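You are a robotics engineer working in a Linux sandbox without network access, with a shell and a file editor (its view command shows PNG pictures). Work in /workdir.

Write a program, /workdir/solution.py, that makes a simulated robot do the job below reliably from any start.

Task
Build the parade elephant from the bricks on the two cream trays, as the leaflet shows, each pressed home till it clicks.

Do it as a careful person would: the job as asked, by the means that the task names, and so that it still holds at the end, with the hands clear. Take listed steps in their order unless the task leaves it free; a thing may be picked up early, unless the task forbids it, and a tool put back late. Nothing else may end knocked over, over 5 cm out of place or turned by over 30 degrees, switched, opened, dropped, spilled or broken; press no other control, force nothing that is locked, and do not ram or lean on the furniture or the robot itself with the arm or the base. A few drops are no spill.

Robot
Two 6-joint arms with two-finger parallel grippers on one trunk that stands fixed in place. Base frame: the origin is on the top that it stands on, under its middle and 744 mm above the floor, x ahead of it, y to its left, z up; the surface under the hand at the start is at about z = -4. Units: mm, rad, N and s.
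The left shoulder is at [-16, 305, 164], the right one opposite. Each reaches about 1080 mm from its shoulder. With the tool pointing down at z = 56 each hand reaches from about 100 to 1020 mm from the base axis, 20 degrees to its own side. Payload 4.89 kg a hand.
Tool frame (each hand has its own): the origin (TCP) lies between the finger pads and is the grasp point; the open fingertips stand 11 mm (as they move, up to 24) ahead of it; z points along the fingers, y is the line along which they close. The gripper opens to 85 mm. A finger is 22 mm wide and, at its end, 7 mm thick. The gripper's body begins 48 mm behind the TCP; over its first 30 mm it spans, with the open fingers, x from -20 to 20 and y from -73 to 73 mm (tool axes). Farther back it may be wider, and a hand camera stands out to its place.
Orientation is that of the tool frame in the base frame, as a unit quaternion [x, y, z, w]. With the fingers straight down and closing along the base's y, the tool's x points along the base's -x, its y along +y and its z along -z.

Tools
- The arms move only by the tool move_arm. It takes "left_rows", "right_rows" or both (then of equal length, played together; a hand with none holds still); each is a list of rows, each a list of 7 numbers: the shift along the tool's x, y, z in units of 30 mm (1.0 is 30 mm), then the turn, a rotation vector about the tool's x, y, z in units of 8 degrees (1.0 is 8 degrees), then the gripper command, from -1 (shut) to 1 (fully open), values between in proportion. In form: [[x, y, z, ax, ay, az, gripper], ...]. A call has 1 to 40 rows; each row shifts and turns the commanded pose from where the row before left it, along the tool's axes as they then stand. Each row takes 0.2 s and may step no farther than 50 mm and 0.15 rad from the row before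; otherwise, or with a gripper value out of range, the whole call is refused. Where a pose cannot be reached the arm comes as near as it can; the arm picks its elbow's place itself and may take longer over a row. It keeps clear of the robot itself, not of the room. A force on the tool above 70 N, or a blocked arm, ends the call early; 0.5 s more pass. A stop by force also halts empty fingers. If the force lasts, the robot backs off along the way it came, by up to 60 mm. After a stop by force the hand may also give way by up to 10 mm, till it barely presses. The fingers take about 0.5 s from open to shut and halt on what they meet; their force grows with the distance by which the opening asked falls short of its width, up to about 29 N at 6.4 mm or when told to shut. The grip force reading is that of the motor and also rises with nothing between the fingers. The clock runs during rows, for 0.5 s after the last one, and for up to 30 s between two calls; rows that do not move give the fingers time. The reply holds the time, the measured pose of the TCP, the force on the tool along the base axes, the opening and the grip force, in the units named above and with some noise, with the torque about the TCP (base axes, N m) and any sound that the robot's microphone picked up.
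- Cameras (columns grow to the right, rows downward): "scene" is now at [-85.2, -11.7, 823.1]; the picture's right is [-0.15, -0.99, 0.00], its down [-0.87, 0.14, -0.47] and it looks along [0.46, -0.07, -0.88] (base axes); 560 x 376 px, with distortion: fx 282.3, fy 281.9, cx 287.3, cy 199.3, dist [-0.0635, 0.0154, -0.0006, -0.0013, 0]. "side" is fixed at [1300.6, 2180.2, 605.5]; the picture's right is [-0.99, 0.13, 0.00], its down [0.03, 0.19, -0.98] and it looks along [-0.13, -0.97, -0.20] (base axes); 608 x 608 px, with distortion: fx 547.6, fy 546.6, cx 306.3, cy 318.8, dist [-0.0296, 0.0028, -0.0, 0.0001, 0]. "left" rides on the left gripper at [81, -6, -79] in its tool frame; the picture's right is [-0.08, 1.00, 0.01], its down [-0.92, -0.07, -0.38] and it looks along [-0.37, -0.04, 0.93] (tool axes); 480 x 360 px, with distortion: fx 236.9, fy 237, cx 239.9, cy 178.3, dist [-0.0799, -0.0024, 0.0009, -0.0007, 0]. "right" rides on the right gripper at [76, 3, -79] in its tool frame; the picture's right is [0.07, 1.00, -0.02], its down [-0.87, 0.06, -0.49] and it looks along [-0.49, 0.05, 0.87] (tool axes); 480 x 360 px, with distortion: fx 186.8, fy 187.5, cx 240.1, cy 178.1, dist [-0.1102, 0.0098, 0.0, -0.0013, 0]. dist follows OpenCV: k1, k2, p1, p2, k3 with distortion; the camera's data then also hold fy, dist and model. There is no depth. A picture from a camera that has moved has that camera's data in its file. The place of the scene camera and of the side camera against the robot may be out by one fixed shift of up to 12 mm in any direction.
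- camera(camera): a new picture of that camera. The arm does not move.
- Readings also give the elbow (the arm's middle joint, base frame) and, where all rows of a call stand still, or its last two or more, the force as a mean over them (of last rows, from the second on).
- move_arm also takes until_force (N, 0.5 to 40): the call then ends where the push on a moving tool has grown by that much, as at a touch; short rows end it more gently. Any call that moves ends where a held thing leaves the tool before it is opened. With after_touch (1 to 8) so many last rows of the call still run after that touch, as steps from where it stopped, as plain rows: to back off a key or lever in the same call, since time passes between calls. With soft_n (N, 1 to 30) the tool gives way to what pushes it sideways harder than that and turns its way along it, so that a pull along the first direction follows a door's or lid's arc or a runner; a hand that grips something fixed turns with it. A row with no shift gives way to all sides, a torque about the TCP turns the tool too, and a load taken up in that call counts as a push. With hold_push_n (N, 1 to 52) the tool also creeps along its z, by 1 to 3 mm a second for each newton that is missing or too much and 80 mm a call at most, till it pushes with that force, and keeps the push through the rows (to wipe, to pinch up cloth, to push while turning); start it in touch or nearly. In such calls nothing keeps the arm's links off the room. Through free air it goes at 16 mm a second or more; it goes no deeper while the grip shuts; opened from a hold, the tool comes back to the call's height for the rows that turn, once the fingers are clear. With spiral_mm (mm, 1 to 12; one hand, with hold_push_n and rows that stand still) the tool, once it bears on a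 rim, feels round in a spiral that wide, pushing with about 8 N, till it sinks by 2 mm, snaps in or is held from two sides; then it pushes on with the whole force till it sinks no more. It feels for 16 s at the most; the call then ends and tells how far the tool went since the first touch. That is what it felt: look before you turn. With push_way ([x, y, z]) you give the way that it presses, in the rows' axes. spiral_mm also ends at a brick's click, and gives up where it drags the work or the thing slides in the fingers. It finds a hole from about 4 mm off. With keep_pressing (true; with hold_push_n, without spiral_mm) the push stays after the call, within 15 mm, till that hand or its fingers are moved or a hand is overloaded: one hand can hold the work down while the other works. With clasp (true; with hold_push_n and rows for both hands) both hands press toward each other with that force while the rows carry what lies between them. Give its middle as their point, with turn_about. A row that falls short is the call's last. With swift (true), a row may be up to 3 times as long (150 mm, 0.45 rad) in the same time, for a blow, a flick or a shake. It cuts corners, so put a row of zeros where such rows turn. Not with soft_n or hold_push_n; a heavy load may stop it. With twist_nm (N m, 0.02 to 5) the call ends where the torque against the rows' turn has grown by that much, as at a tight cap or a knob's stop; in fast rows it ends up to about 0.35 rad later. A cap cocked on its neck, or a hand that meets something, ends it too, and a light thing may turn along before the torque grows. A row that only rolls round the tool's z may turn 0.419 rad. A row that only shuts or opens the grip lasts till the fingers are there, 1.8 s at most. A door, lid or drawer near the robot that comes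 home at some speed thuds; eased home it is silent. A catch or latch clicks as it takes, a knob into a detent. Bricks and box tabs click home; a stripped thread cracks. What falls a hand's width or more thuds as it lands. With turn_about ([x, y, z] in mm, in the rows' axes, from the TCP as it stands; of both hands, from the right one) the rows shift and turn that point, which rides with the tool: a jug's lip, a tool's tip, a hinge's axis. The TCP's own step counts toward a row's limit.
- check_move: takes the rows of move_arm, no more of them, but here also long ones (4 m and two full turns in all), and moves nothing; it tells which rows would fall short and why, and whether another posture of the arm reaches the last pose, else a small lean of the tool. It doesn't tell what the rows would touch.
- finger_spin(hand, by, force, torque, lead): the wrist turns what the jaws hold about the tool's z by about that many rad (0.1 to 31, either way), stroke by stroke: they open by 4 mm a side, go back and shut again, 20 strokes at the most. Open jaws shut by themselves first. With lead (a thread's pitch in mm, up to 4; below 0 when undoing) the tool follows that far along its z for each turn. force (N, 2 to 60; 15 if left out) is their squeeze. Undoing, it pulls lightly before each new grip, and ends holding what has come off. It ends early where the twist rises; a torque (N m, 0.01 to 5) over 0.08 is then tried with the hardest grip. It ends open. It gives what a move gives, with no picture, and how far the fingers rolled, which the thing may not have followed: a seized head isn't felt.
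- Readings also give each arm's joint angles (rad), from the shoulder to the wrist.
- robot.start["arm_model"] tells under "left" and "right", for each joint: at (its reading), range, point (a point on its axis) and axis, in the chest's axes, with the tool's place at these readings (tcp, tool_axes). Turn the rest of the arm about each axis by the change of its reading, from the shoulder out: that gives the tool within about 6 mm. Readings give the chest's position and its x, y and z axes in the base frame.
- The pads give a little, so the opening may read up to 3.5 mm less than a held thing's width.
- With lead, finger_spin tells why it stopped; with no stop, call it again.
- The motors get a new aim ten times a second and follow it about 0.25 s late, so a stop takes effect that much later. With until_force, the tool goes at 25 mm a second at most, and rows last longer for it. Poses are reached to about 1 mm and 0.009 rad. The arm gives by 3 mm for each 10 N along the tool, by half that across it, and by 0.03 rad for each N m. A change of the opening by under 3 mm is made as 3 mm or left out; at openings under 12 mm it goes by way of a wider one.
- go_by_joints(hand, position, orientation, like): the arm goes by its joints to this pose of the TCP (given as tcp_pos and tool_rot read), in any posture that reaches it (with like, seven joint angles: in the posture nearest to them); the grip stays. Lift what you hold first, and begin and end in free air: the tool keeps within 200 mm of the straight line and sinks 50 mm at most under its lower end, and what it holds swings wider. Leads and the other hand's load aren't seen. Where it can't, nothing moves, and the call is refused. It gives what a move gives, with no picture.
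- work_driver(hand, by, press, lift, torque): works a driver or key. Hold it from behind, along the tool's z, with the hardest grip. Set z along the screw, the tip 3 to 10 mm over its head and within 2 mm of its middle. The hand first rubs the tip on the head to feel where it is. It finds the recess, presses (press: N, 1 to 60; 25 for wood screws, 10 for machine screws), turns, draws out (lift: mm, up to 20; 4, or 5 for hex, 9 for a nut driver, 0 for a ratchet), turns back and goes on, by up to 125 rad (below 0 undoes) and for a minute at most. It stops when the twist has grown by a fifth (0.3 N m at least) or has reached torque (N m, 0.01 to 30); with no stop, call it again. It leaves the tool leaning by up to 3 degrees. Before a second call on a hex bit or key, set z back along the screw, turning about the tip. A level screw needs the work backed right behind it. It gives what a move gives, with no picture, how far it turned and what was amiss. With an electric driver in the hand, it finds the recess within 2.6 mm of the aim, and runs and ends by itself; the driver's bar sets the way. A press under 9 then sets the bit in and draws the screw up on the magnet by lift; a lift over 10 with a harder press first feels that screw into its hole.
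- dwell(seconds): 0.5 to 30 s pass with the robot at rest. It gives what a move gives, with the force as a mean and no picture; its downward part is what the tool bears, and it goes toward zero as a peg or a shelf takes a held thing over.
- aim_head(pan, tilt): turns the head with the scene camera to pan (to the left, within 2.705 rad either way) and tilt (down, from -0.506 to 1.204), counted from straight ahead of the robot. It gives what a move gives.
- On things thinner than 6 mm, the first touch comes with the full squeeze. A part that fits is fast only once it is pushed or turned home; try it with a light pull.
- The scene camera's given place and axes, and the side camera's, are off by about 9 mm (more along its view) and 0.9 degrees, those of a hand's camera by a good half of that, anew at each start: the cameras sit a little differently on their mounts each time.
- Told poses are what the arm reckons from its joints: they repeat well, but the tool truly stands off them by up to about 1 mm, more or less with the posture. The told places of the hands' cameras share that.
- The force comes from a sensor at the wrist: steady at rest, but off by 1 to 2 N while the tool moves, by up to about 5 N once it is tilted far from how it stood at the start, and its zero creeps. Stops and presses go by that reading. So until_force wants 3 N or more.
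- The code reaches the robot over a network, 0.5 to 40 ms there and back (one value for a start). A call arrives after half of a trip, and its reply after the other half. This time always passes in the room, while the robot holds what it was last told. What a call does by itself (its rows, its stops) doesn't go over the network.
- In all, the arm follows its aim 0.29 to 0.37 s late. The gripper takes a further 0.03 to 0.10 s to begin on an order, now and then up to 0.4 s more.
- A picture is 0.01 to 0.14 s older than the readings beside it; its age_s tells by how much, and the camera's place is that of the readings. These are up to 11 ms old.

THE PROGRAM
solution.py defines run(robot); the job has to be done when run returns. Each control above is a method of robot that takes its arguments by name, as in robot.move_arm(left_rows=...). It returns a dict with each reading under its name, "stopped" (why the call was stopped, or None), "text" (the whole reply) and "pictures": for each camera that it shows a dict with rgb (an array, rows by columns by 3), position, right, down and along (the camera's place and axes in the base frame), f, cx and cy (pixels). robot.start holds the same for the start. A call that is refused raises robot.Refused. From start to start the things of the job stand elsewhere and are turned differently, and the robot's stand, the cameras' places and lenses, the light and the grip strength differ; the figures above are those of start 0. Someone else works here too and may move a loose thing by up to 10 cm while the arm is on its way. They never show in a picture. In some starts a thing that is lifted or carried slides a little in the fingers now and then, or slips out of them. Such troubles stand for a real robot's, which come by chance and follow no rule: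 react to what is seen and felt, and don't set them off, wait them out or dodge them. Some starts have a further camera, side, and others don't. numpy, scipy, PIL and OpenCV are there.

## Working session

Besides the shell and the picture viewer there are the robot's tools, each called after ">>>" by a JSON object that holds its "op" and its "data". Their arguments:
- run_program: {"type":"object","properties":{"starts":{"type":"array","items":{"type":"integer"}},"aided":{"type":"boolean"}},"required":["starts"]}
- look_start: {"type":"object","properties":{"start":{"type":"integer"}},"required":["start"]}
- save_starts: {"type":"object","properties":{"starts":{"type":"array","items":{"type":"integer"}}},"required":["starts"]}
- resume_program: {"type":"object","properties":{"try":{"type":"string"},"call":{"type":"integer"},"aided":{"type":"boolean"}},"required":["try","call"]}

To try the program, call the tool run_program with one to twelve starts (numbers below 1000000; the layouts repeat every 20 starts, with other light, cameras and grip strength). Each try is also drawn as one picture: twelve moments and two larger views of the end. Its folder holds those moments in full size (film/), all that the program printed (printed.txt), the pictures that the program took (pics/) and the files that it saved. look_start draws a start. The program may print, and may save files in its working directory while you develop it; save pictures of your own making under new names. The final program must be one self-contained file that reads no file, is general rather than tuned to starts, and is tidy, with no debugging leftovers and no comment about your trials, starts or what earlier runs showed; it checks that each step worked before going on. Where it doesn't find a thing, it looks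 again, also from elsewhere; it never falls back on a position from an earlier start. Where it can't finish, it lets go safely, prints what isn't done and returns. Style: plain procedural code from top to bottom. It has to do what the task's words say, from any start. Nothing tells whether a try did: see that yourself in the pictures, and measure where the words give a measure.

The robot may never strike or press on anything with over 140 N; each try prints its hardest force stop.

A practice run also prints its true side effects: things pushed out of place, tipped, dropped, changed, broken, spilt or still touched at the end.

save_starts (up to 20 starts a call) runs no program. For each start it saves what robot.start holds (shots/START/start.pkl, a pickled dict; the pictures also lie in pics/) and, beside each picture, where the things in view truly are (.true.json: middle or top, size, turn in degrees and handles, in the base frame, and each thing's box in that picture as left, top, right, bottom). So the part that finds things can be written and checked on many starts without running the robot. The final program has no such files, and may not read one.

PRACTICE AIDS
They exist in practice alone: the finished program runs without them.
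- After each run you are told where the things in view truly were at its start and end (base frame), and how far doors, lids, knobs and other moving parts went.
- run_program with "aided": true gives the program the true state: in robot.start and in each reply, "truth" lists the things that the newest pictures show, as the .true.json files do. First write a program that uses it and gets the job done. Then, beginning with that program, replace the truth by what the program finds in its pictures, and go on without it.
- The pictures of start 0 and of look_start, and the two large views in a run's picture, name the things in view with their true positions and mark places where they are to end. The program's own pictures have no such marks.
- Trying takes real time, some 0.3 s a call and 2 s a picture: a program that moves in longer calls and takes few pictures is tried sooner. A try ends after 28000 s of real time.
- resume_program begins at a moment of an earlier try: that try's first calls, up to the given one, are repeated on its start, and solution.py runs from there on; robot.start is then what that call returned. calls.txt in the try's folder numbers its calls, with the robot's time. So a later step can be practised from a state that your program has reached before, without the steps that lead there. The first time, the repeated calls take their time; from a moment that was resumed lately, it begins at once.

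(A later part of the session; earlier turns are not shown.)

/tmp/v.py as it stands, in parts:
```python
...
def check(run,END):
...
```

View /tmp/a.png

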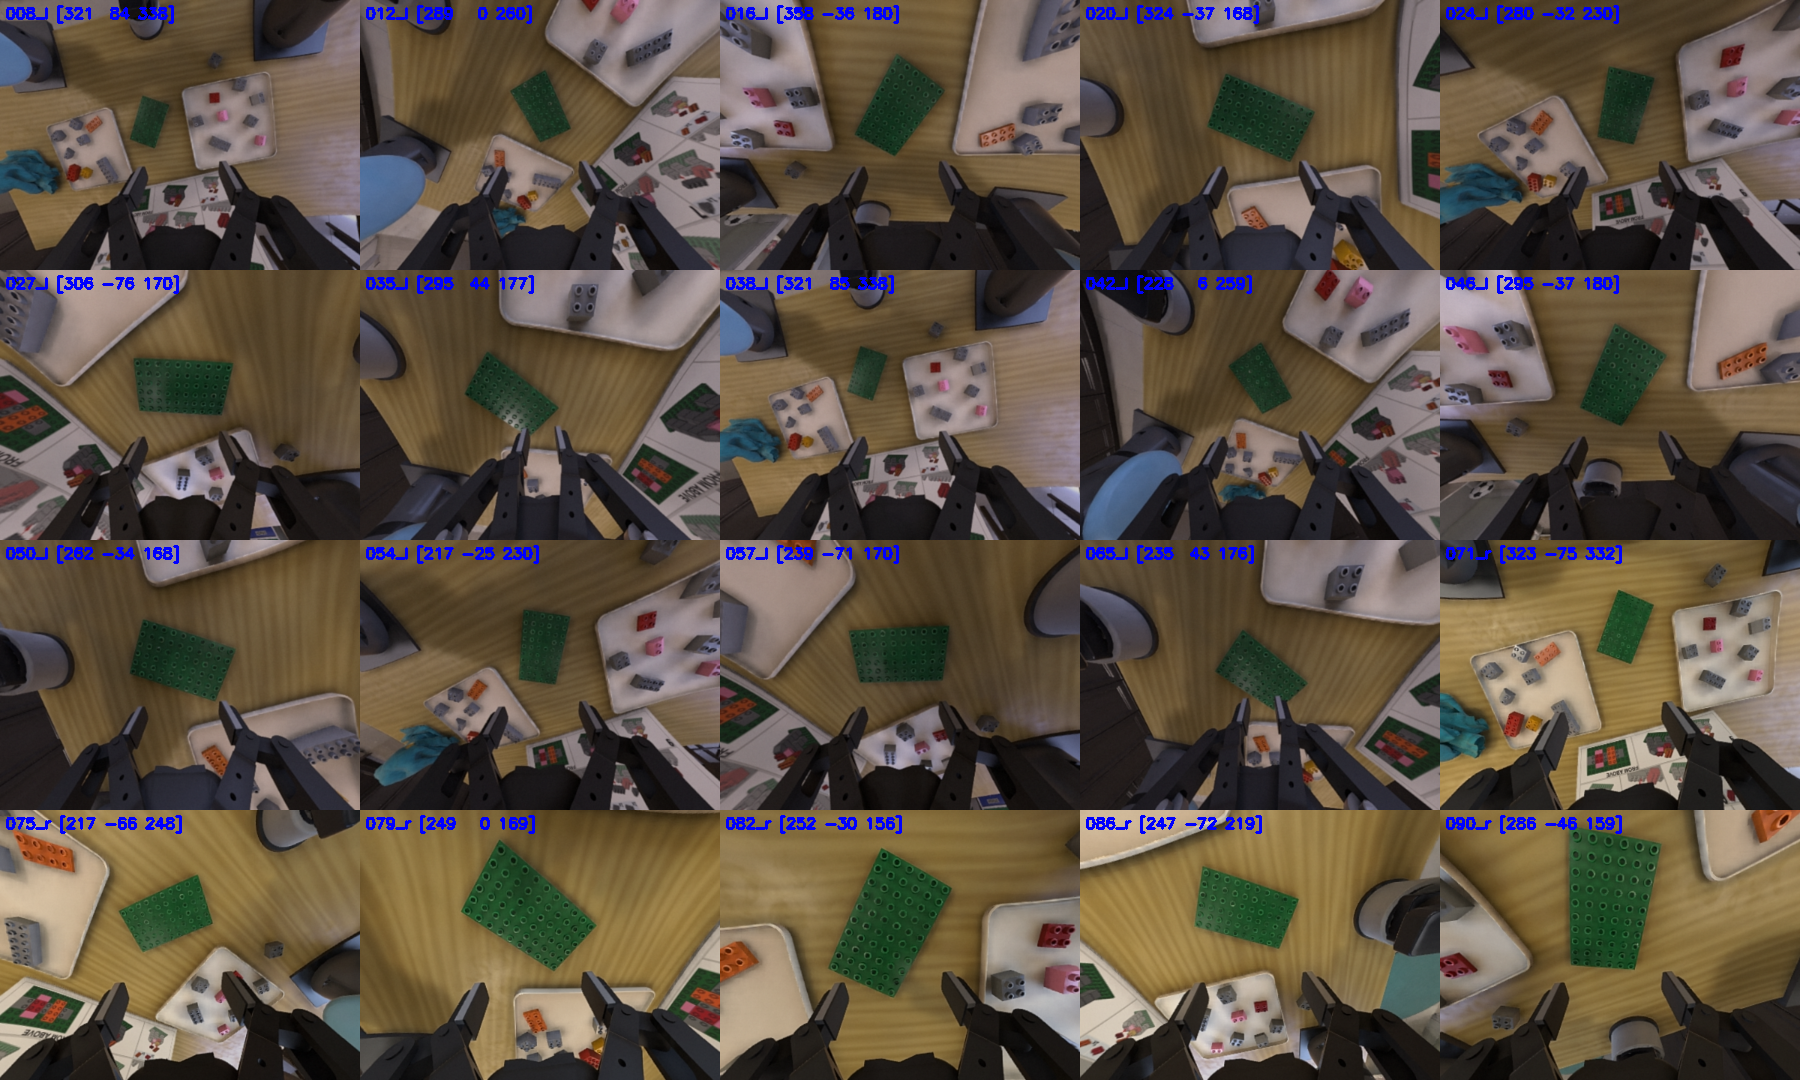

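>>> {"op": "run_program", "data": {"starts": [210,211,212,213,214,215,216,217,218,219]}}

```text
start 210: the program ran to its end; ended at 887 s after 523 calls; force stops 0; side effects: none; picture: runs/040_start210/film.png
truly, at the start (base frame, mm): green base plate middle [391.0, -33.0, -3.0], turned -164.0 degrees; grey two-by-two brick middle [298.0, 279.0, 7.0], turned -130.0 degrees; grey two-by-two brick middle [434.0, -168.0, 7.0], turned 11.0 degrees; grey two-by-two brick middle [283.0, -207.0, 7.0], turned 27.0 degrees; grey two-by-two brick middle [390.0, 238.0, 7.0], turned -161.0 degrees; grey two-by-two brick middle [488.0, -173.0, 7.0], turned -85.0 degrees; grey two-by-two brick middle [359.0, -337.0, 7.0], turned -76.0 degrees; grey two-by-six brick middle [434.0, -342.0, 7.0], turned 36.0 degrees; grey two-by-two brick middle [153.0, 115.0, 3.0], turned -135.0 degrees; red two-by-four brick middle [430.0, 295.0, 7.0], turned 19.0 degrees; grey two-by-two sloped brick middle [434.0, 159.0, 7.0], turned 66.0 degrees; grey two-by-four brick middle [360.0, -186.0, 7.0], turned 111.0 degrees; pink two-by-two sloped brick middle [499.0, -246.0, 7.0], turned -173.0 degrees; pink two-by-two sloped brick middle [355.0, 195.0, 7.0], turned 139.0 degrees; grey two-by-two sloped brick middle [472.0, 243.0, 7.0], turned 128.0 degrees; yellow two-by-two brick middle [263.0, 330.0, 7.0], turned 60.0 degrees
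truly, at the end (base frame, mm): green base plate middle [391.0, -32.0, -3.0], turned -166.0 degrees; grey two-by-two brick middle [406.0, -28.0, 29.0], turned -76.0 degrees; grey two-by-two brick middle [406.0, -28.0, 10.0], turned 14.0 degrees; grey two-by-two brick middle [453.0, -16.0, 29.0], turned 14.0 degrees; grey two-by-two brick middle [453.0, -16.0, 10.0], turned -166.0 degrees; grey two-by-two brick middle [344.0, -43.0, 10.0], turned -76.0 degrees; grey two-by-two brick middle [344.0, -43.0, 29.0], turned -76.0 degrees; grey two-by-six brick middle [375.0, -36.0, 48.0], turned 14.0 degrees; grey two-by-two brick middle [453.0, -16.0, 48.0], turned -166.0 degrees; red two-by-four brick middle [375.0, -36.0, 67.0], turned -76.0 degrees; grey two-by-two sloped brick middle [453.0, -17.0, 87.0], turned 14.0 degrees; grey two-by-four brick middle [437.0, -20.0, 67.0], turned -166.0 degrees; pink two-by-two sloped brick middle [426.0, -40.0, 87.0], turned -77.0 degrees; pink two-by-two sloped brick middle [418.0, -9.0, 87.0], turned 104.0 degrees; grey two-by-two sloped brick middle [344.0, -43.0, 67.0], turned -166.0 degrees; yellow two-by-two brick middle [375.0, -36.0, 87.0], turned 104.0 degrees
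The elephant is built.

start 211: the program ran to its end; ended at 893 s after 615 calls; force stops 0; side effects: none; picture: runs/040_start211/film.png
truly, at the start (base frame, mm): green base plate middle [303.0, -45.0, -3.0], turned -168.0 degrees; grey two-by-two brick middle [245.0, 129.0, 7.0], turned 155.0 degrees; grey two-by-two brick middle [389.0, 295.0, 7.0], turned 61.0 degrees; grey two-by-two brick middle [415.0, -273.0, 7.0], turned -43.0 degrees; grey two-by-two brick middle [414.0, 167.0, 7.0], turned 36.0 degrees; grey two-by-two brick middle [463.0, 304.0, 7.0], turned -122.0 degrees; grey two-by-two brick middle [361.0, 344.0, 7.0], turned -80.0 degrees; grey two-by-six brick middle [360.0, -212.0, 7.0], turned 73.0 degrees; grey two-by-two brick middle [160.0, 201.0, 3.0], turned -75.0 degrees; red two-by-four brick middle [300.0, -289.0, 7.0], turned -96.0 degrees; grey two-by-two sloped brick middle [235.0, -189.0, 7.0], turned 118.0 degrees; grey two-by-four brick middle [345.0, 256.0, 7.0], turned -62.0 degrees; pink two-by-two sloped brick middle [474.0, 145.0, 7.0], turned 4.0 degrees; pink two-by-two sloped brick middle [325.0, -362.0, 7.0], turned -60.0 degrees; grey two-by-two sloped brick middle [217.0, -305.0, 7.0], turned 169.0 degrees; yellow two-by-two brick middle [295.0, -167.0, 7.0], turned -97.0 degrees
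truly, at the end (base frame, mm): green base plate middle [306.0, -42.0, -3.0], turned -169.0 degrees; grey two-by-two brick middle [368.0, -29.0, 29.0], turned -169.0 degrees; grey two-by-two brick middle [321.0, -39.0, 9.0], turned 101.0 degrees; grey two-by-two brick middle [259.0, -51.0, 29.0], turned 11.0 degrees; grey two-by-two brick middle [321.0, -39.0, 29.0], turned 11.0 degrees; grey two-by-two brick middle [259.0, -51.0, 9.0], turned -79.0 degrees; grey two-by-two brick middle [368.0, -29.0, 9.0], turned 11.0 degrees; grey two-by-six brick middle [290.0, -45.0, 48.0], turned 11.0 degrees; grey two-by-two brick middle [368.0, -29.0, 48.0], turned -79.0 degrees; red two-by-four brick middle [290.0, -45.0, 67.0], turned -78.0 degrees; grey two-by-two sloped brick middle [259.0, -51.0, 67.0], turned -169.0 degrees; grey two-by-four brick middle [353.0, -32.0, 67.0], turned 11.0 degrees; pink two-by-two sloped brick middle [340.0, -51.0, 86.0], turned -79.0 degrees; pink two-by-two sloped brick middle [334.0, -20.0, 86.0], turned 101.0 degrees; grey two-by-two sloped brick middle [368.0, -29.0, 86.0], turned 11.0 degrees; yellow two-by-two brick middle [290.0, -45.0, 86.0], turned -79.0 degrees
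The elephant is built.

start 212: the program ran to its end; ended at 1062 s after 601 calls; force stops 0; side effects: none; picture: runs/040_start212/film.png
truly, at the start (base frame, mm): green base plate middle [320.0, 84.0, 1.0], turned -81.0 degrees; grey two-by-two brick middle [305.0, 229.0, 11.0], turned 10.0 degrees; grey two-by-two brick middle [411.0, 369.0, 11.0], turned -96.0 degrees; grey two-by-two brick middle [271.0, -88.0, 11.0], turned 33.0 degrees; grey two-by-two brick middle [297.0, -166.0, 11.0], turned -177.0 degrees; grey two-by-two brick middle [389.0, -235.0, 11.0], turned -86.0 degrees; grey two-by-two brick middle [413.0, 262.0, 11.0], turned 81.0 degrees; grey two-by-six brick middle [420.0, -80.0, 11.0], turned 56.0 degrees; grey two-by-two brick middle [283.0, 416.0, 11.0], turned -124.0 degrees; red two-by-four brick middle [469.0, 422.0, 11.0], turned 80.0 degrees; grey two-by-two sloped brick middle [260.0, 369.0, 11.0], turned -4.0 degrees; grey two-by-four brick middle [479.0, -112.0, 11.0], turned 14.0 degrees; pink two-by-two sloped brick middle [480.0, 253.0, 11.0], turned -85.0 degrees; pink two-by-two sloped brick middle [479.0, -177.0, 11.0], turned 114.0 degrees; grey two-by-two sloped brick middle [338.0, -267.0, 11.0], turned -56.0 degrees; yellow two-by-two brick middle [380.0, 216.0, 11.0], turned -130.0 degrees
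truly, at the end (base frame, mm): green base plate middle [324.0, 86.0, 1.0], turned -79.0 degrees; grey two-by-two brick middle [333.0, 39.0, 33.0], turned -79.0 degrees; grey two-by-two brick middle [321.0, 102.0, 14.0], turned -169.0 degrees; grey two-by-two brick middle [312.0, 149.0, 52.0], turned 101.0 degrees; grey two-by-two brick middle [321.0, 102.0, 33.0], turned -79.0 degrees; grey two-by-two brick middle [312.0, 149.0, 14.0], turned 11.0 degrees; grey two-by-two brick middle [333.0, 39.0, 14.0], turned 11.0 degrees; grey two-by-six brick middle [327.0, 70.0, 52.0], turned 101.0 degrees; grey two-by-two brick middle [312.0, 149.0, 33.0], turned 101.0 degrees; red two-by-four brick middle [327.0, 70.0, 71.0], turned 11.0 degrees; grey two-by-two sloped brick middle [313.0, 149.0, 90.0], turned 101.0 degrees; grey two-by-four brick middle [316.0, 133.0, 71.0], turned 101.0 degrees; pink two-by-two sloped brick middle [303.0, 115.0, 90.0], turned -169.0 degrees; pink two-by-two sloped brick middle [334.0, 120.0, 90.0], turned 11.0 degrees; grey two-by-two sloped brick middle [333.0, 39.0, 71.0], turned -79.0 degrees; yellow two-by-two brick middle [328.0, 70.0, 90.0], turned -169.0 degrees
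The elephant is built.

start 213: the program ran to its end; ended at 1169 s after 619 calls; force stops 0; side effects: none; picture: runs/040_start213/film.png
truly, at the start (base frame, mm): green base plate middle [344.0, -1.0, -1.0], turned -69.0 degrees; grey two-by-two brick middle [265.0, 179.0, 9.0], turned 165.0 degrees; grey two-by-two brick middle [249.0, 319.0, 9.0], turned -135.0 degrees; grey two-by-two brick middle [184.0, -275.0, 9.0], turned 102.0 degrees; grey two-by-two brick middle [324.0, 133.0, 9.0], turned 93.0 degrees; grey two-by-two brick middle [236.0, -371.0, 9.0], turned -117.0 degrees; grey two-by-two brick middle [193.0, 335.0, 9.0], turned -16.0 degrees; grey two-by-six brick middle [317.0, -199.0, 9.0], turned 88.0 degrees; grey two-by-two brick middle [89.0, 197.0, 5.0], turned -50.0 degrees; red two-by-four brick middle [327.0, 328.0, 9.0], turned 14.0 degrees; grey two-by-two sloped brick middle [369.0, -207.0, 9.0], turned 170.0 degrees; grey two-by-four brick middle [267.0, -170.0, 9.0], turned 86.0 degrees; pink two-by-two sloped brick middle [265.0, -254.0, 9.0], turned 141.0 degrees; pink two-by-two sloped brick middle [379.0, 176.0, 9.0], turned -167.0 degrees; grey two-by-two sloped brick middle [277.0, -343.0, 9.0], turned -135.0 degrees; yellow two-by-two brick middle [392.0, 228.0, 9.0], turned 91.0 degrees
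truly, at the end (base frame, mm): green base plate middle [346.0, -2.0, -1.0], turned -69.0 degrees; grey two-by-two brick middle [340.0, 13.0, 12.0], turned 111.0 degrees; grey two-by-two brick middle [363.0, -46.0, 31.0], turned -159.0 degrees; grey two-by-two brick middle [323.0, 58.0, 31.0], turned 21.0 degrees; grey two-by-two brick middle [363.0, -46.0, 12.0], turned 111.0 degrees; grey two-by-two brick middle [323.0, 58.0, 12.0], turned 21.0 degrees; grey two-by-two brick middle [340.0, 13.0, 31.0], turned -69.0 degrees; grey two-by-six brick middle [352.0, -17.0, 50.0], turned 111.0 degrees; grey two-by-two brick middle [323.0, 58.0, 50.0], turned -159.0 degrees; red two-by-four brick middle [352.0, -16.0, 69.0], turned 21.0 degrees; grey two-by-two sloped brick middle [363.0, -46.0, 69.0], turned -69.0 degrees; grey two-by-four brick middle [329.0, 43.0, 69.0], turned 111.0 degrees; pink two-by-two sloped brick middle [320.0, 23.0, 89.0], turned -159.0 degrees; pink two-by-two sloped brick middle [350.0, 34.0, 89.0], turned 22.0 degrees; grey two-by-two sloped brick middle [323.0, 58.0, 89.0], turned 111.0 degrees; yellow two-by-two brick middle [352.0, -16.0, 89.0], turned 21.0 degrees
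The elephant is built.

start 214: the program ran to its end; ended at 1026 s after 593 calls; force stops 0; side effects: none; picture: runs/040_start214/film.png
truly, at the start (base frame, mm): green base plate middle [390.0, -33.0, 4.0], turned -122.0 degrees; grey two-by-two brick middle [268.0, -412.0, 15.0], turned 115.0 degrees; grey two-by-two brick middle [314.0, -391.0, 15.0], turned -155.0 degrees; grey two-by-two brick middle [211.0, 167.0, 15.0], turned -23.0 degrees; grey two-by-two brick middle [376.0, 277.0, 15.0], turned -94.0 degrees; grey two-by-two brick middle [352.0, 209.0, 15.0], turned 133.0 degrees; grey two-by-two brick middle [399.0, -344.0, 15.0], turned -117.0 degrees; grey two-by-six brick middle [423.0, -231.0, 15.0], turned -124.0 degrees; grey two-by-two brick middle [271.0, 292.0, 15.0], turned 136.0 degrees; red two-by-four brick middle [328.0, 326.0, 15.0], turned 145.0 degrees; grey two-by-two sloped brick middle [366.0, -213.0, 15.0], turned -171.0 degrees; grey two-by-four brick middle [309.0, -207.0, 15.0], turned 96.0 degrees; pink two-by-two sloped brick middle [320.0, 167.0, 15.0], turned -8.0 degrees; pink two-by-two sloped brick middle [233.0, -274.0, 15.0], turned -158.0 degrees; grey two-by-two sloped brick middle [255.0, 364.0, 15.0], turned -178.0 degrees; yellow two-by-two brick middle [186.0, 241.0, 15.0], turned 109.0 degrees
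truly, at the end (base frame, mm): green base plate middle [390.0, -30.0, 4.0], turned -125.0 degrees; grey two-by-two brick middle [399.0, -17.0, 36.0], turned 55.0 degrees; grey two-by-two brick middle [363.0, -69.0, 36.0], turned -125.0 degrees; grey two-by-two brick middle [427.0, 23.0, 55.0], turned 55.0 degrees; grey two-by-two brick middle [399.0, -17.0, 17.0], turned 145.0 degrees; grey two-by-two brick middle [426.0, 23.0, 17.0], turned -35.0 degrees; grey two-by-two brick middle [363.0, -69.0, 17.0], turned -35.0 degrees; grey two-by-six brick middle [381.0, -43.0, 55.0], turned -125.0 degrees; grey two-by-two brick middle [426.0, 23.0, 36.0], turned 55.0 degrees; red two-by-four brick middle [381.0, -43.0, 75.0], turned 145.0 degrees; grey two-by-two sloped brick middle [427.0, 23.0, 94.0], turned 55.0 degrees; grey two-by-four brick middle [417.0, 9.0, 75.0], turned -125.0 degrees; pink two-by-two sloped brick middle [422.0, -13.0, 94.0], turned -35.0 degrees; pink two-by-two sloped brick middle [395.0, 5.0, 94.0], turned 145.0 degrees; grey two-by-two sloped brick middle [363.0, -69.0, 75.0], turned -125.0 degrees; yellow two-by-two brick middle [381.0, -43.0, 94.0], turned -35.0 degrees
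The elephant is built.

start 215: the program ran to its end; ended at 945 s after 574 calls; force stops 0; side effects: none; picture: runs/040_start215/film.png
truly, at the start (base frame, mm): green base plate middle [386.0, -71.0, 4.0], turned -46.0 degrees; grey two-by-two brick middle [291.0, -350.0, 15.0], turned 0.0 degrees; grey two-by-two brick middle [456.0, 103.0, 15.0], turned 44.0 degrees; grey two-by-two brick middle [286.0, -244.0, 15.0], turned 73.0 degrees; grey two-by-two brick middle [449.0, 271.0, 15.0], turned -114.0 degrees; grey two-by-two brick middle [347.0, 308.0, 15.0], turned 104.0 degrees; grey two-by-two brick middle [465.0, -422.0, 15.0], turned -8.0 degrees; grey two-by-six brick middle [469.0, -287.0, 15.0], turned 147.0 degrees; grey two-by-two brick middle [155.0, 121.0, 11.0], turned -113.0 degrees; red two-by-four brick middle [362.0, -417.0, 15.0], turned -154.0 degrees; grey two-by-two sloped brick middle [394.0, 131.0, 15.0], turned -117.0 degrees; grey two-by-four brick middle [363.0, 238.0, 15.0], turned 13.0 degrees; pink two-by-two sloped brick middle [280.0, -297.0, 15.0], turned 0.0 degrees; pink two-by-two sloped brick middle [275.0, 200.0, 15.0], turned -11.0 degrees; grey two-by-two sloped brick middle [252.0, 267.0, 15.0], turned -13.0 degrees; yellow two-by-two brick middle [299.0, -441.0, 15.0], turned -95.0 degrees
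truly, at the end (base frame, mm): green base plate middle [389.0, -67.0, 4.0], turned -45.0 degrees; grey two-by-two brick middle [377.0, -56.0, 36.0], turned -45.0 degrees; grey two-by-two brick middle [377.0, -56.0, 17.0], turned -45.0 degrees; grey two-by-two brick middle [343.0, -22.0, 36.0], turned 45.0 degrees; grey two-by-two brick middle [343.0, -22.0, 17.0], turned -135.0 degrees; grey two-by-two brick middle [423.0, -101.0, 36.0], turned 45.0 degrees; grey two-by-two brick middle [423.0, -101.0, 17.0], turned -45.0 degrees; grey two-by-six brick middle [400.0, -78.0, 55.0], turned 135.0 degrees; grey two-by-two brick middle [343.0, -22.0, 55.0], turned -135.0 degrees; red two-by-four brick middle [400.0, -78.0, 75.0], turned -135.0 degrees; grey two-by-two sloped brick middle [423.0, -101.0, 75.0], turned -45.0 degrees; grey two-by-four brick middle [355.0, -33.0, 75.0], turned -45.0 degrees; pink two-by-two sloped brick middle [378.0, -33.0, 94.0], turned 45.0 degrees; pink two-by-two sloped brick middle [355.0, -56.0, 94.0], turned -135.0 degrees; grey two-by-two sloped brick middle [344.0, -22.0, 94.0], turned 135.0 degrees; yellow two-by-two brick middle [400.0, -78.0, 94.0], turned -135.0 degrees
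The elephant is built.

start 216: the program ran to its end; ended at 919 s after 556 calls; force stops 0; side effects: none; picture: runs/040_start216/film.png
truly, at the start (base frame, mm): green base plate middle [280.0, -58.0, -4.0], turned -55.0 degrees; grey two-by-two brick middle [280.0, 120.0, 6.0], turned -94.0 degrees; grey two-by-two brick middle [365.0, 110.0, 6.0], turned 81.0 degrees; grey two-by-two brick middle [388.0, -306.0, 6.0], turned -98.0 degrees; grey two-by-two brick middle [217.0, 285.0, 6.0], turned 177.0 degrees; grey two-by-two brick middle [300.0, -437.0, 6.0], turned -125.0 degrees; grey two-by-two brick middle [364.0, -427.0, 6.0], turned -18.0 degrees; grey two-by-six brick middle [422.0, -237.0, 6.0], turned -52.0 degrees; grey two-by-two brick middle [96.0, 105.0, 2.0], turned -134.0 degrees; red two-by-four brick middle [339.0, -230.0, 6.0], turned 97.0 degrees; grey two-by-two sloped brick middle [310.0, 241.0, 6.0], turned 132.0 degrees; grey two-by-four brick middle [378.0, 232.0, 6.0], turned -124.0 degrees; pink two-by-two sloped brick middle [335.0, 312.0, 6.0], turned 96.0 degrees; pink two-by-two sloped brick middle [278.0, -254.0, 6.0], turned 137.0 degrees; grey two-by-two sloped brick middle [414.0, -424.0, 6.0], turned 91.0 degrees; yellow two-by-two brick middle [257.0, 236.0, 6.0], turned 35.0 degrees
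truly, at the end (base frame, mm): green base plate middle [283.0, -61.0, -4.0], turned -56.0 degrees; grey two-by-two brick middle [274.0, -48.0, 28.0], turned -146.0 degrees; grey two-by-two brick middle [310.0, -101.0, 28.0], turned 34.0 degrees; grey two-by-two brick middle [247.0, -8.0, 9.0], turned 34.0 degrees; grey two-by-two brick middle [247.0, -8.0, 28.0], turned 124.0 degrees; grey two-by-two brick middle [274.0, -48.0, 9.0], turned -56.0 degrees; grey two-by-two brick middle [309.0, -101.0, 9.0], turned 124.0 degrees; grey two-by-six brick middle [292.0, -74.0, 47.0], turned 124.0 degrees; grey two-by-two brick middle [247.0, -8.0, 47.0], turned -146.0 degrees; red two-by-four brick middle [292.0, -74.0, 66.0], turned -146.0 degrees; grey two-by-two sloped brick middle [247.0, -8.0, 86.0], turned 124.0 degrees; grey two-by-four brick middle [256.0, -21.0, 66.0], turned 124.0 degrees; pink two-by-two sloped brick middle [278.0, -25.0, 85.0], turned 34.0 degrees; pink two-by-two sloped brick middle [252.0, -43.0, 86.0], turned -146.0 degrees; grey two-by-two sloped brick middle [310.0, -101.0, 66.0], turned -56.0 degrees; yellow two-by-two brick middle [292.0, -74.0, 86.0], turned -56.0 degrees
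The elephant is built.

start 217: the program ran to its end; ended at 990 s after 555 calls; force stops 0; side effects: none; picture: runs/040_start217/film.png
truly, at the start (base frame, mm): green base plate middle [281.0, 21.0, -1.0], turned -104.0 degrees; grey two-by-two brick middle [411.0, 252.0, 10.0], turned 3.0 degrees; grey two-by-two brick middle [276.0, -360.0, 10.0], turned 152.0 degrees; grey two-by-two brick middle [377.0, -258.0, 10.0], turned 171.0 degrees; grey two-by-two brick middle [246.0, 391.0, 10.0], turned -160.0 degrees; grey two-by-two brick middle [266.0, -282.0, 10.0], turned -4.0 degrees; grey two-by-two brick middle [411.0, 408.0, 10.0], turned 119.0 degrees; grey two-by-six brick middle [412.0, -172.0, 10.0], turned 28.0 degrees; grey two-by-two brick middle [51.0, 168.0, 6.0], turned -6.0 degrees; red two-by-four brick middle [359.0, 319.0, 10.0], turned -83.0 degrees; grey two-by-two sloped brick middle [254.0, 237.0, 10.0], turned -148.0 degrees; grey two-by-four brick middle [384.0, -343.0, 10.0], turned 6.0 degrees; pink two-by-two sloped brick middle [282.0, 307.0, 10.0], turned -103.0 degrees; pink two-by-two sloped brick middle [244.0, -201.0, 10.0], turned 85.0 degrees; grey two-by-two sloped brick middle [306.0, -194.0, 10.0], turned 159.0 degrees; yellow two-by-two brick middle [414.0, 350.0, 10.0], turned -94.0 degrees
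truly, at the end (base frame, mm): green base plate middle [358.0, 27.0, -1.0], turned -105.0 degrees; grey two-by-two brick middle [363.0, 42.0, 12.0], turned -105.0 degrees; grey two-by-two brick middle [346.0, -19.0, 31.0], turned 165.0 degrees; grey two-by-two brick middle [375.0, 89.0, 12.0], turned -105.0 degrees; grey two-by-two brick middle [375.0, 89.0, 31.0], turned -15.0 degrees; grey two-by-two brick middle [346.0, -19.0, 12.0], turned -15.0 degrees; grey two-by-six brick middle [354.0, 12.0, 50.0], turned 75.0 degrees; grey two-by-two brick middle [375.0, 89.0, 50.0], turned -105.0 degrees; red two-by-four brick middle [354.0, 12.0, 70.0], turned -15.0 degrees; grey two-by-two sloped brick middle [375.0, 89.0, 89.0], turned 75.0 degrees; grey two-by-four brick middle [371.0, 73.0, 70.0], turned 75.0 degrees; pink two-by-two sloped brick middle [382.0, 54.0, 89.0], turned -15.0 degrees; pink two-by-two sloped brick middle [352.0, 62.0, 89.0], turned 165.0 degrees; grey two-by-two sloped brick middle [346.0, -19.0, 70.0], turned -105.0 degrees; yellow two-by-two brick middle [354.0, 12.0, 89.0], turned 164.0 degrees; orange two-by-four building plate middle [355.0, 12.0, 102.0], turned -16.0 degrees
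The elephant is built.

start 218: the program ran to its end; ended at 1174 s after 840 calls; force stops 0; side effects: none; picture: runs/040_start218/film.png
truly, at the start (base frame, mm): green base plate middle [270.0, -9.0, 3.0], turned 139.0 degrees; grey two-by-two brick middle [315.0, 147.0, 13.0], turned -158.0 degrees; grey two-by-two brick middle [198.0, -197.0, 13.0], turned 85.0 degrees; grey two-by-two brick middle [283.0, -398.0, 13.0], turned 154.0 degrees; grey two-by-two brick middle [230.0, 160.0, 13.0], turned -16.0 degrees; grey two-by-two brick middle [176.0, -381.0, 13.0], turned -41.0 degrees; grey two-by-two brick middle [388.0, -177.0, 13.0], turned -10.0 degrees; grey two-by-six brick middle [306.0, -198.0, 13.0], turned 86.0 degrees; grey two-by-two brick middle [54.0, 166.0, 9.0], turned 24.0 degrees; red two-by-four brick middle [341.0, 355.0, 13.0], turned 78.0 degrees; grey two-by-two sloped brick middle [394.0, 321.0, 13.0], turned 26.0 degrees; grey two-by-four brick middle [357.0, -337.0, 13.0], turned 21.0 degrees; pink two-by-two sloped brick middle [240.0, 297.0, 13.0], turned -72.0 degrees; pink two-by-two sloped brick middle [399.0, 146.0, 13.0], turned -138.0 degrees; grey two-by-two sloped brick middle [178.0, -284.0, 13.0], turned 150.0 degrees; yellow two-by-two brick middle [260.0, 360.0, 13.0], turned -99.0 degrees
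truly, at the end (base frame, mm): green base plate middle [274.0, -9.0, 3.0], turned 140.0 degrees; grey two-by-two brick middle [262.0, 1.0, 16.0], turned -130.0 degrees; grey two-by-two brick middle [262.0, 1.0, 35.0], turned -131.0 degrees; grey two-by-two brick middle [225.0, 32.0, 16.0], turned -130.0 degrees; grey two-by-two brick middle [310.0, -41.0, 35.0], turned -40.0 degrees; grey two-by-two brick middle [225.0, 32.0, 35.0], turned 50.0 degrees; grey two-by-two brick middle [310.0, -41.0, 16.0], turned -130.0 degrees; grey two-by-six brick middle [286.0, -20.0, 54.0], turned -41.0 degrees; grey two-by-two brick middle [225.0, 32.0, 54.0], turned -40.0 degrees; red two-by-four brick middle [286.0, -20.0, 73.0], turned -131.0 degrees; grey two-by-two sloped brick middle [310.0, -41.0, 73.0], turned -41.0 degrees; grey two-by-four brick middle [237.0, 22.0, 73.0], turned 140.0 degrees; pink two-by-two sloped brick middle [239.0, -1.0, 92.0], turned -130.0 degrees; pink two-by-two sloped brick middle [260.0, 24.0, 92.0], turned 50.0 degrees; grey two-by-two sloped brick middle [225.0, 32.0, 92.0], turned 139.0 degrees; yellow two-by-two brick middle [286.0, -20.0, 92.0], turned -130.0 degrees
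The elephant is built.

start 219: the program ran to its end; ended at 1150 s after 649 calls; force stops 0; side effects: none; picture: runs/040_start219/film.png
truly, at the start (base frame, mm): green base plate middle [285.0, -109.0, 4.0], turned 78.0 degrees; grey two-by-two brick middle [266.0, -467.0, 15.0], turned -147.0 degrees; grey two-by-two brick middle [481.0, 129.0, 15.0], turned -112.0 degrees; grey two-by-two brick middle [187.0, -470.0, 15.0], turned 104.0 degrees; grey two-by-two brick middle [374.0, 43.0, 15.0], turned -26.0 degrees; grey two-by-two brick middle [401.0, -337.0, 15.0], turned -98.0 degrees; grey two-by-two brick middle [264.0, 242.0, 15.0], turned -104.0 degrees; grey two-by-six brick middle [341.0, -316.0, 15.0], turned 96.0 degrees; grey two-by-two brick middle [100.0, 104.0, 11.0], turned 50.0 degrees; red two-by-four brick middle [263.0, -311.0, 15.0], turned -120.0 degrees; grey two-by-two sloped brick middle [345.0, 99.0, 15.0], turned 42.0 degrees; grey two-by-four brick middle [459.0, 222.0, 15.0], turned 62.0 degrees; pink two-by-two sloped brick middle [330.0, 195.0, 15.0], turned 24.0 degrees; pink two-by-two sloped brick middle [341.0, -439.0, 15.0], turned 91.0 degrees; grey two-by-two sloped brick middle [192.0, -418.0, 15.0], turned -150.0 degrees; yellow two-by-two brick middle [460.0, 65.0, 15.0], turned -66.0 degrees
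truly, at the end (base frame, mm): green base plate middle [291.0, -108.0, 4.0], turned 78.0 degrees; grey two-by-two brick middle [281.0, -155.0, 36.0], turned -102.0 degrees; grey two-by-two brick middle [281.0, -155.0, 17.0], turned 168.0 degrees; grey two-by-two brick middle [304.0, -45.0, 36.0], turned -102.0 degrees; grey two-by-two brick middle [304.0, -45.0, 17.0], turned -102.0 degrees; grey two-by-two brick middle [294.0, -92.0, 17.0], turned -12.0 degrees; grey two-by-two brick middle [294.0, -92.0, 36.0], turned 168.0 degrees; grey two-by-six brick middle [287.0, -124.0, 55.0], turned -102.0 degrees; grey two-by-two brick middle [304.0, -45.0, 55.0], turned -12.0 degrees; red two-by-four brick middle [287.0, -124.0, 75.0], turned -12.0 degrees; grey two-by-two sloped brick middle [281.0, -155.0, 75.0], turned -102.0 degrees; grey two-by-four brick middle [301.0, -61.0, 75.0], turned -102.0 degrees; pink two-by-two sloped brick middle [282.0, -73.0, 94.0], turned 168.0 degrees; pink two-by-two sloped brick middle [313.0, -80.0, 94.0], turned -12.0 degrees; grey two-by-two sloped brick middle [304.0, -45.0, 94.0], turned 78.0 degrees; yellow two-by-two brick middle [287.0, -124.0, 94.0], turned 168.0 degrees
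The elephant is built.
```

```bash
cd /workdir && cat > /tmp/v2.py <<'E'
import sys; sys.path.insert(0,'/tmp'); sys.dont_write_bytecode=True
from v import check
END={210:"391 -32 -3 -166|a 406 -28 29 -76|a 406 -28 10 14|a 453 -16 29 14|a 453 -16 10 -166|a 344 -43 10 -76|a 344 -43 29 -76|b 375 -36 48 14|a 453 -16 48 -166|r 375 -36 67 -76|s 453 -17 87 14|c 437 -20 67 -166|p 426 -40 87 -77|p 418 -9 87 104|s 344 -43 67 -166|y 375 -36 87 104",
211:"306 -42 -3 -169|a 368 -29 29 -169|a 321 -39 9 101|a 259 -51 29 11|a 321 -39 29 11|a 259 -51 9 -79|a 368 -29 9 11|b 290 -45 48 11|a 368 -29 48 -79|r 290 -45 67 -78|s 259 -51 67 -169|c 353 -32 67 11|p 340 -51 86 -79|p 334 -20 86 101|s 368 -29 86 11|y 290 -45 86 -79",
212:"324 86 1 -79|a 333 39 33 -79|a 321 102 14 -169|a 312 149 52 101|a 321 102 33 -79|a 312 149 14 11|a 333 39 14 11|b 327 70 52 101|a 312 149 33 101|r 327 70 71 11|s 313 149 90 101|c 316 133 71 101|p 303 115 90 -169|p 334 120 90 11|s 333 39 71 -79|y 328 70 90 -169",
213:"346 -2 -1 -69|a 340 13 12 111|a 363 -46 31 -159|a 323 58 31 21|a 363 -46 12 111|a 323 58 12 21|a 340 13 31 -69|b 352 -17 50 111|a 323 58 50 -159|r 352 -16 69 21|s 363 -46 69 -69|c 329 43 69 111|p 320 23 89 -159|p 350 34 89 22|s 323 58 89 111|y 352 -16 89 21",
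214:"390 -30 4 -125|a 399 -17 36 55|a 363 -69 36 -125|a 427 23 55 55|a 399 -17 17 145|a 426 23 17 -35|a 363 -69 17 -35|b 381 -43 55 -125|a 426 23 36 55|r 381 -43 75 145|s 427 23 94 55|c 417 9 75 -125|p 422 -13 94 -35|p 395 5 94 145|s 363 -69 75 -125|y 381 -43 94 -35",
215:"389 -67 4 -45|a 377 -56 36 -45|a 377 -56 17 -45|a 343 -22 36 45|a 343 -22 17 -135|a 423 -101 36 45|a 423 -101 17 -45|b 400 -78 55 135|a 343 -22 55 -135|r 400 -78 75 -135|s 423 -101 75 -45|c 355 -33 75 -45|p 378 -33 94 45|p 355 -56 94 -135|s 344 -22 94 135|y 400 -78 94 -135",
216:"283 -61 -4 -56|a 274 -48 28 -146|a 310 -101 28 34|a 247 -8 9 34|a 247 -8 28 124|a 274 -48 9 -56|a 309 -101 9 124|b 292 -74 47 124|a 247 -8 47 -146|r 292 -74 66 -146|s 247 -8 86 124|c 256 -21 66 124|p 278 -25 85 34|p 252 -43 86 -146|s 310 -101 66 -56|y 292 -74 86 -56",
217:"358 27 -1 -105|a 363 42 12 -105|a 346 -19 31 165|a 375 89 12 -105|a 375 89 31 -15|a 346 -19 12 -15|b 354 12 50 75|a 375 89 50 -105|r 354 12 70 -15|s 375 89 89 75|c 371 73 70 75|p 382 54 89 -15|p 352 62 89 165|s 346 -19 70 -105|y 354 12 89 164",
218:"274 -9 3 140|a 262 1 16 -130|a 262 1 35 -131|a 225 32 16 -130|a 310 -41 35 -40|a 225 32 35 50|a 310 -41 16 -130|b 286 -20 54 -41|a 225 32 54 -40|r 286 -20 73 -131|s 310 -41 73 -41|c 237 22 73 140|p 239 -1 92 -130|p 260 24 92 50|s 225 32 92 139|y 286 -20 92 -130",
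219:"291 -108 4 78|a 281 -155 36 -102|a 281 -155 17 168|a 304 -45 36 -102|a 304 -45 17 -102|a 294 -92 17 -12|a 294 -92 36 168|b 287 -124 55 -102|a 304 -45 55 -12|r 287 -124 75 -12|s 281 -155 75 -102|c 301 -61 75 -102|p 282 -73 94 168|p 313 -80 94 -12|s 304 -45 94 78|y 287 -124 94 168"}
check('040',END)
E
python3 /tmp/v2.py; for s in 217 218; do ls runs/040_start$s/pics | grep -c png; done; cut -d' ' -f4- runs/040_start218/calls.txt | sort | uniq -c; grep -il "thud" runs/039*/*.txt runs/040*/*.txt
```

```text
210 worst xy, z, turn [0.7 0.6 1. ]
211 worst xy, z, turn [1.1 0.6 1. ]
212 worst xy, z, turn [1.2 0.4 0. ]
213 worst xy, z, turn [1.  0.6 1. ]
214 worst xy, z, turn [0.9 0.8 0. ]
215 worst xy, z, turn [0.8 0.8 0. ]
216 worst xy, z, turn [0.9 0.6 0. ]
217 worst xy, z, turn [ 1.2 18.8  1. ]
218 worst xy, z, turn [1.4 0.4 1. ]
219 worst xy, z, turn [0.8 0.8 0. ]
112
122
    118 camera
    335 check_move
    387 move_arm
```

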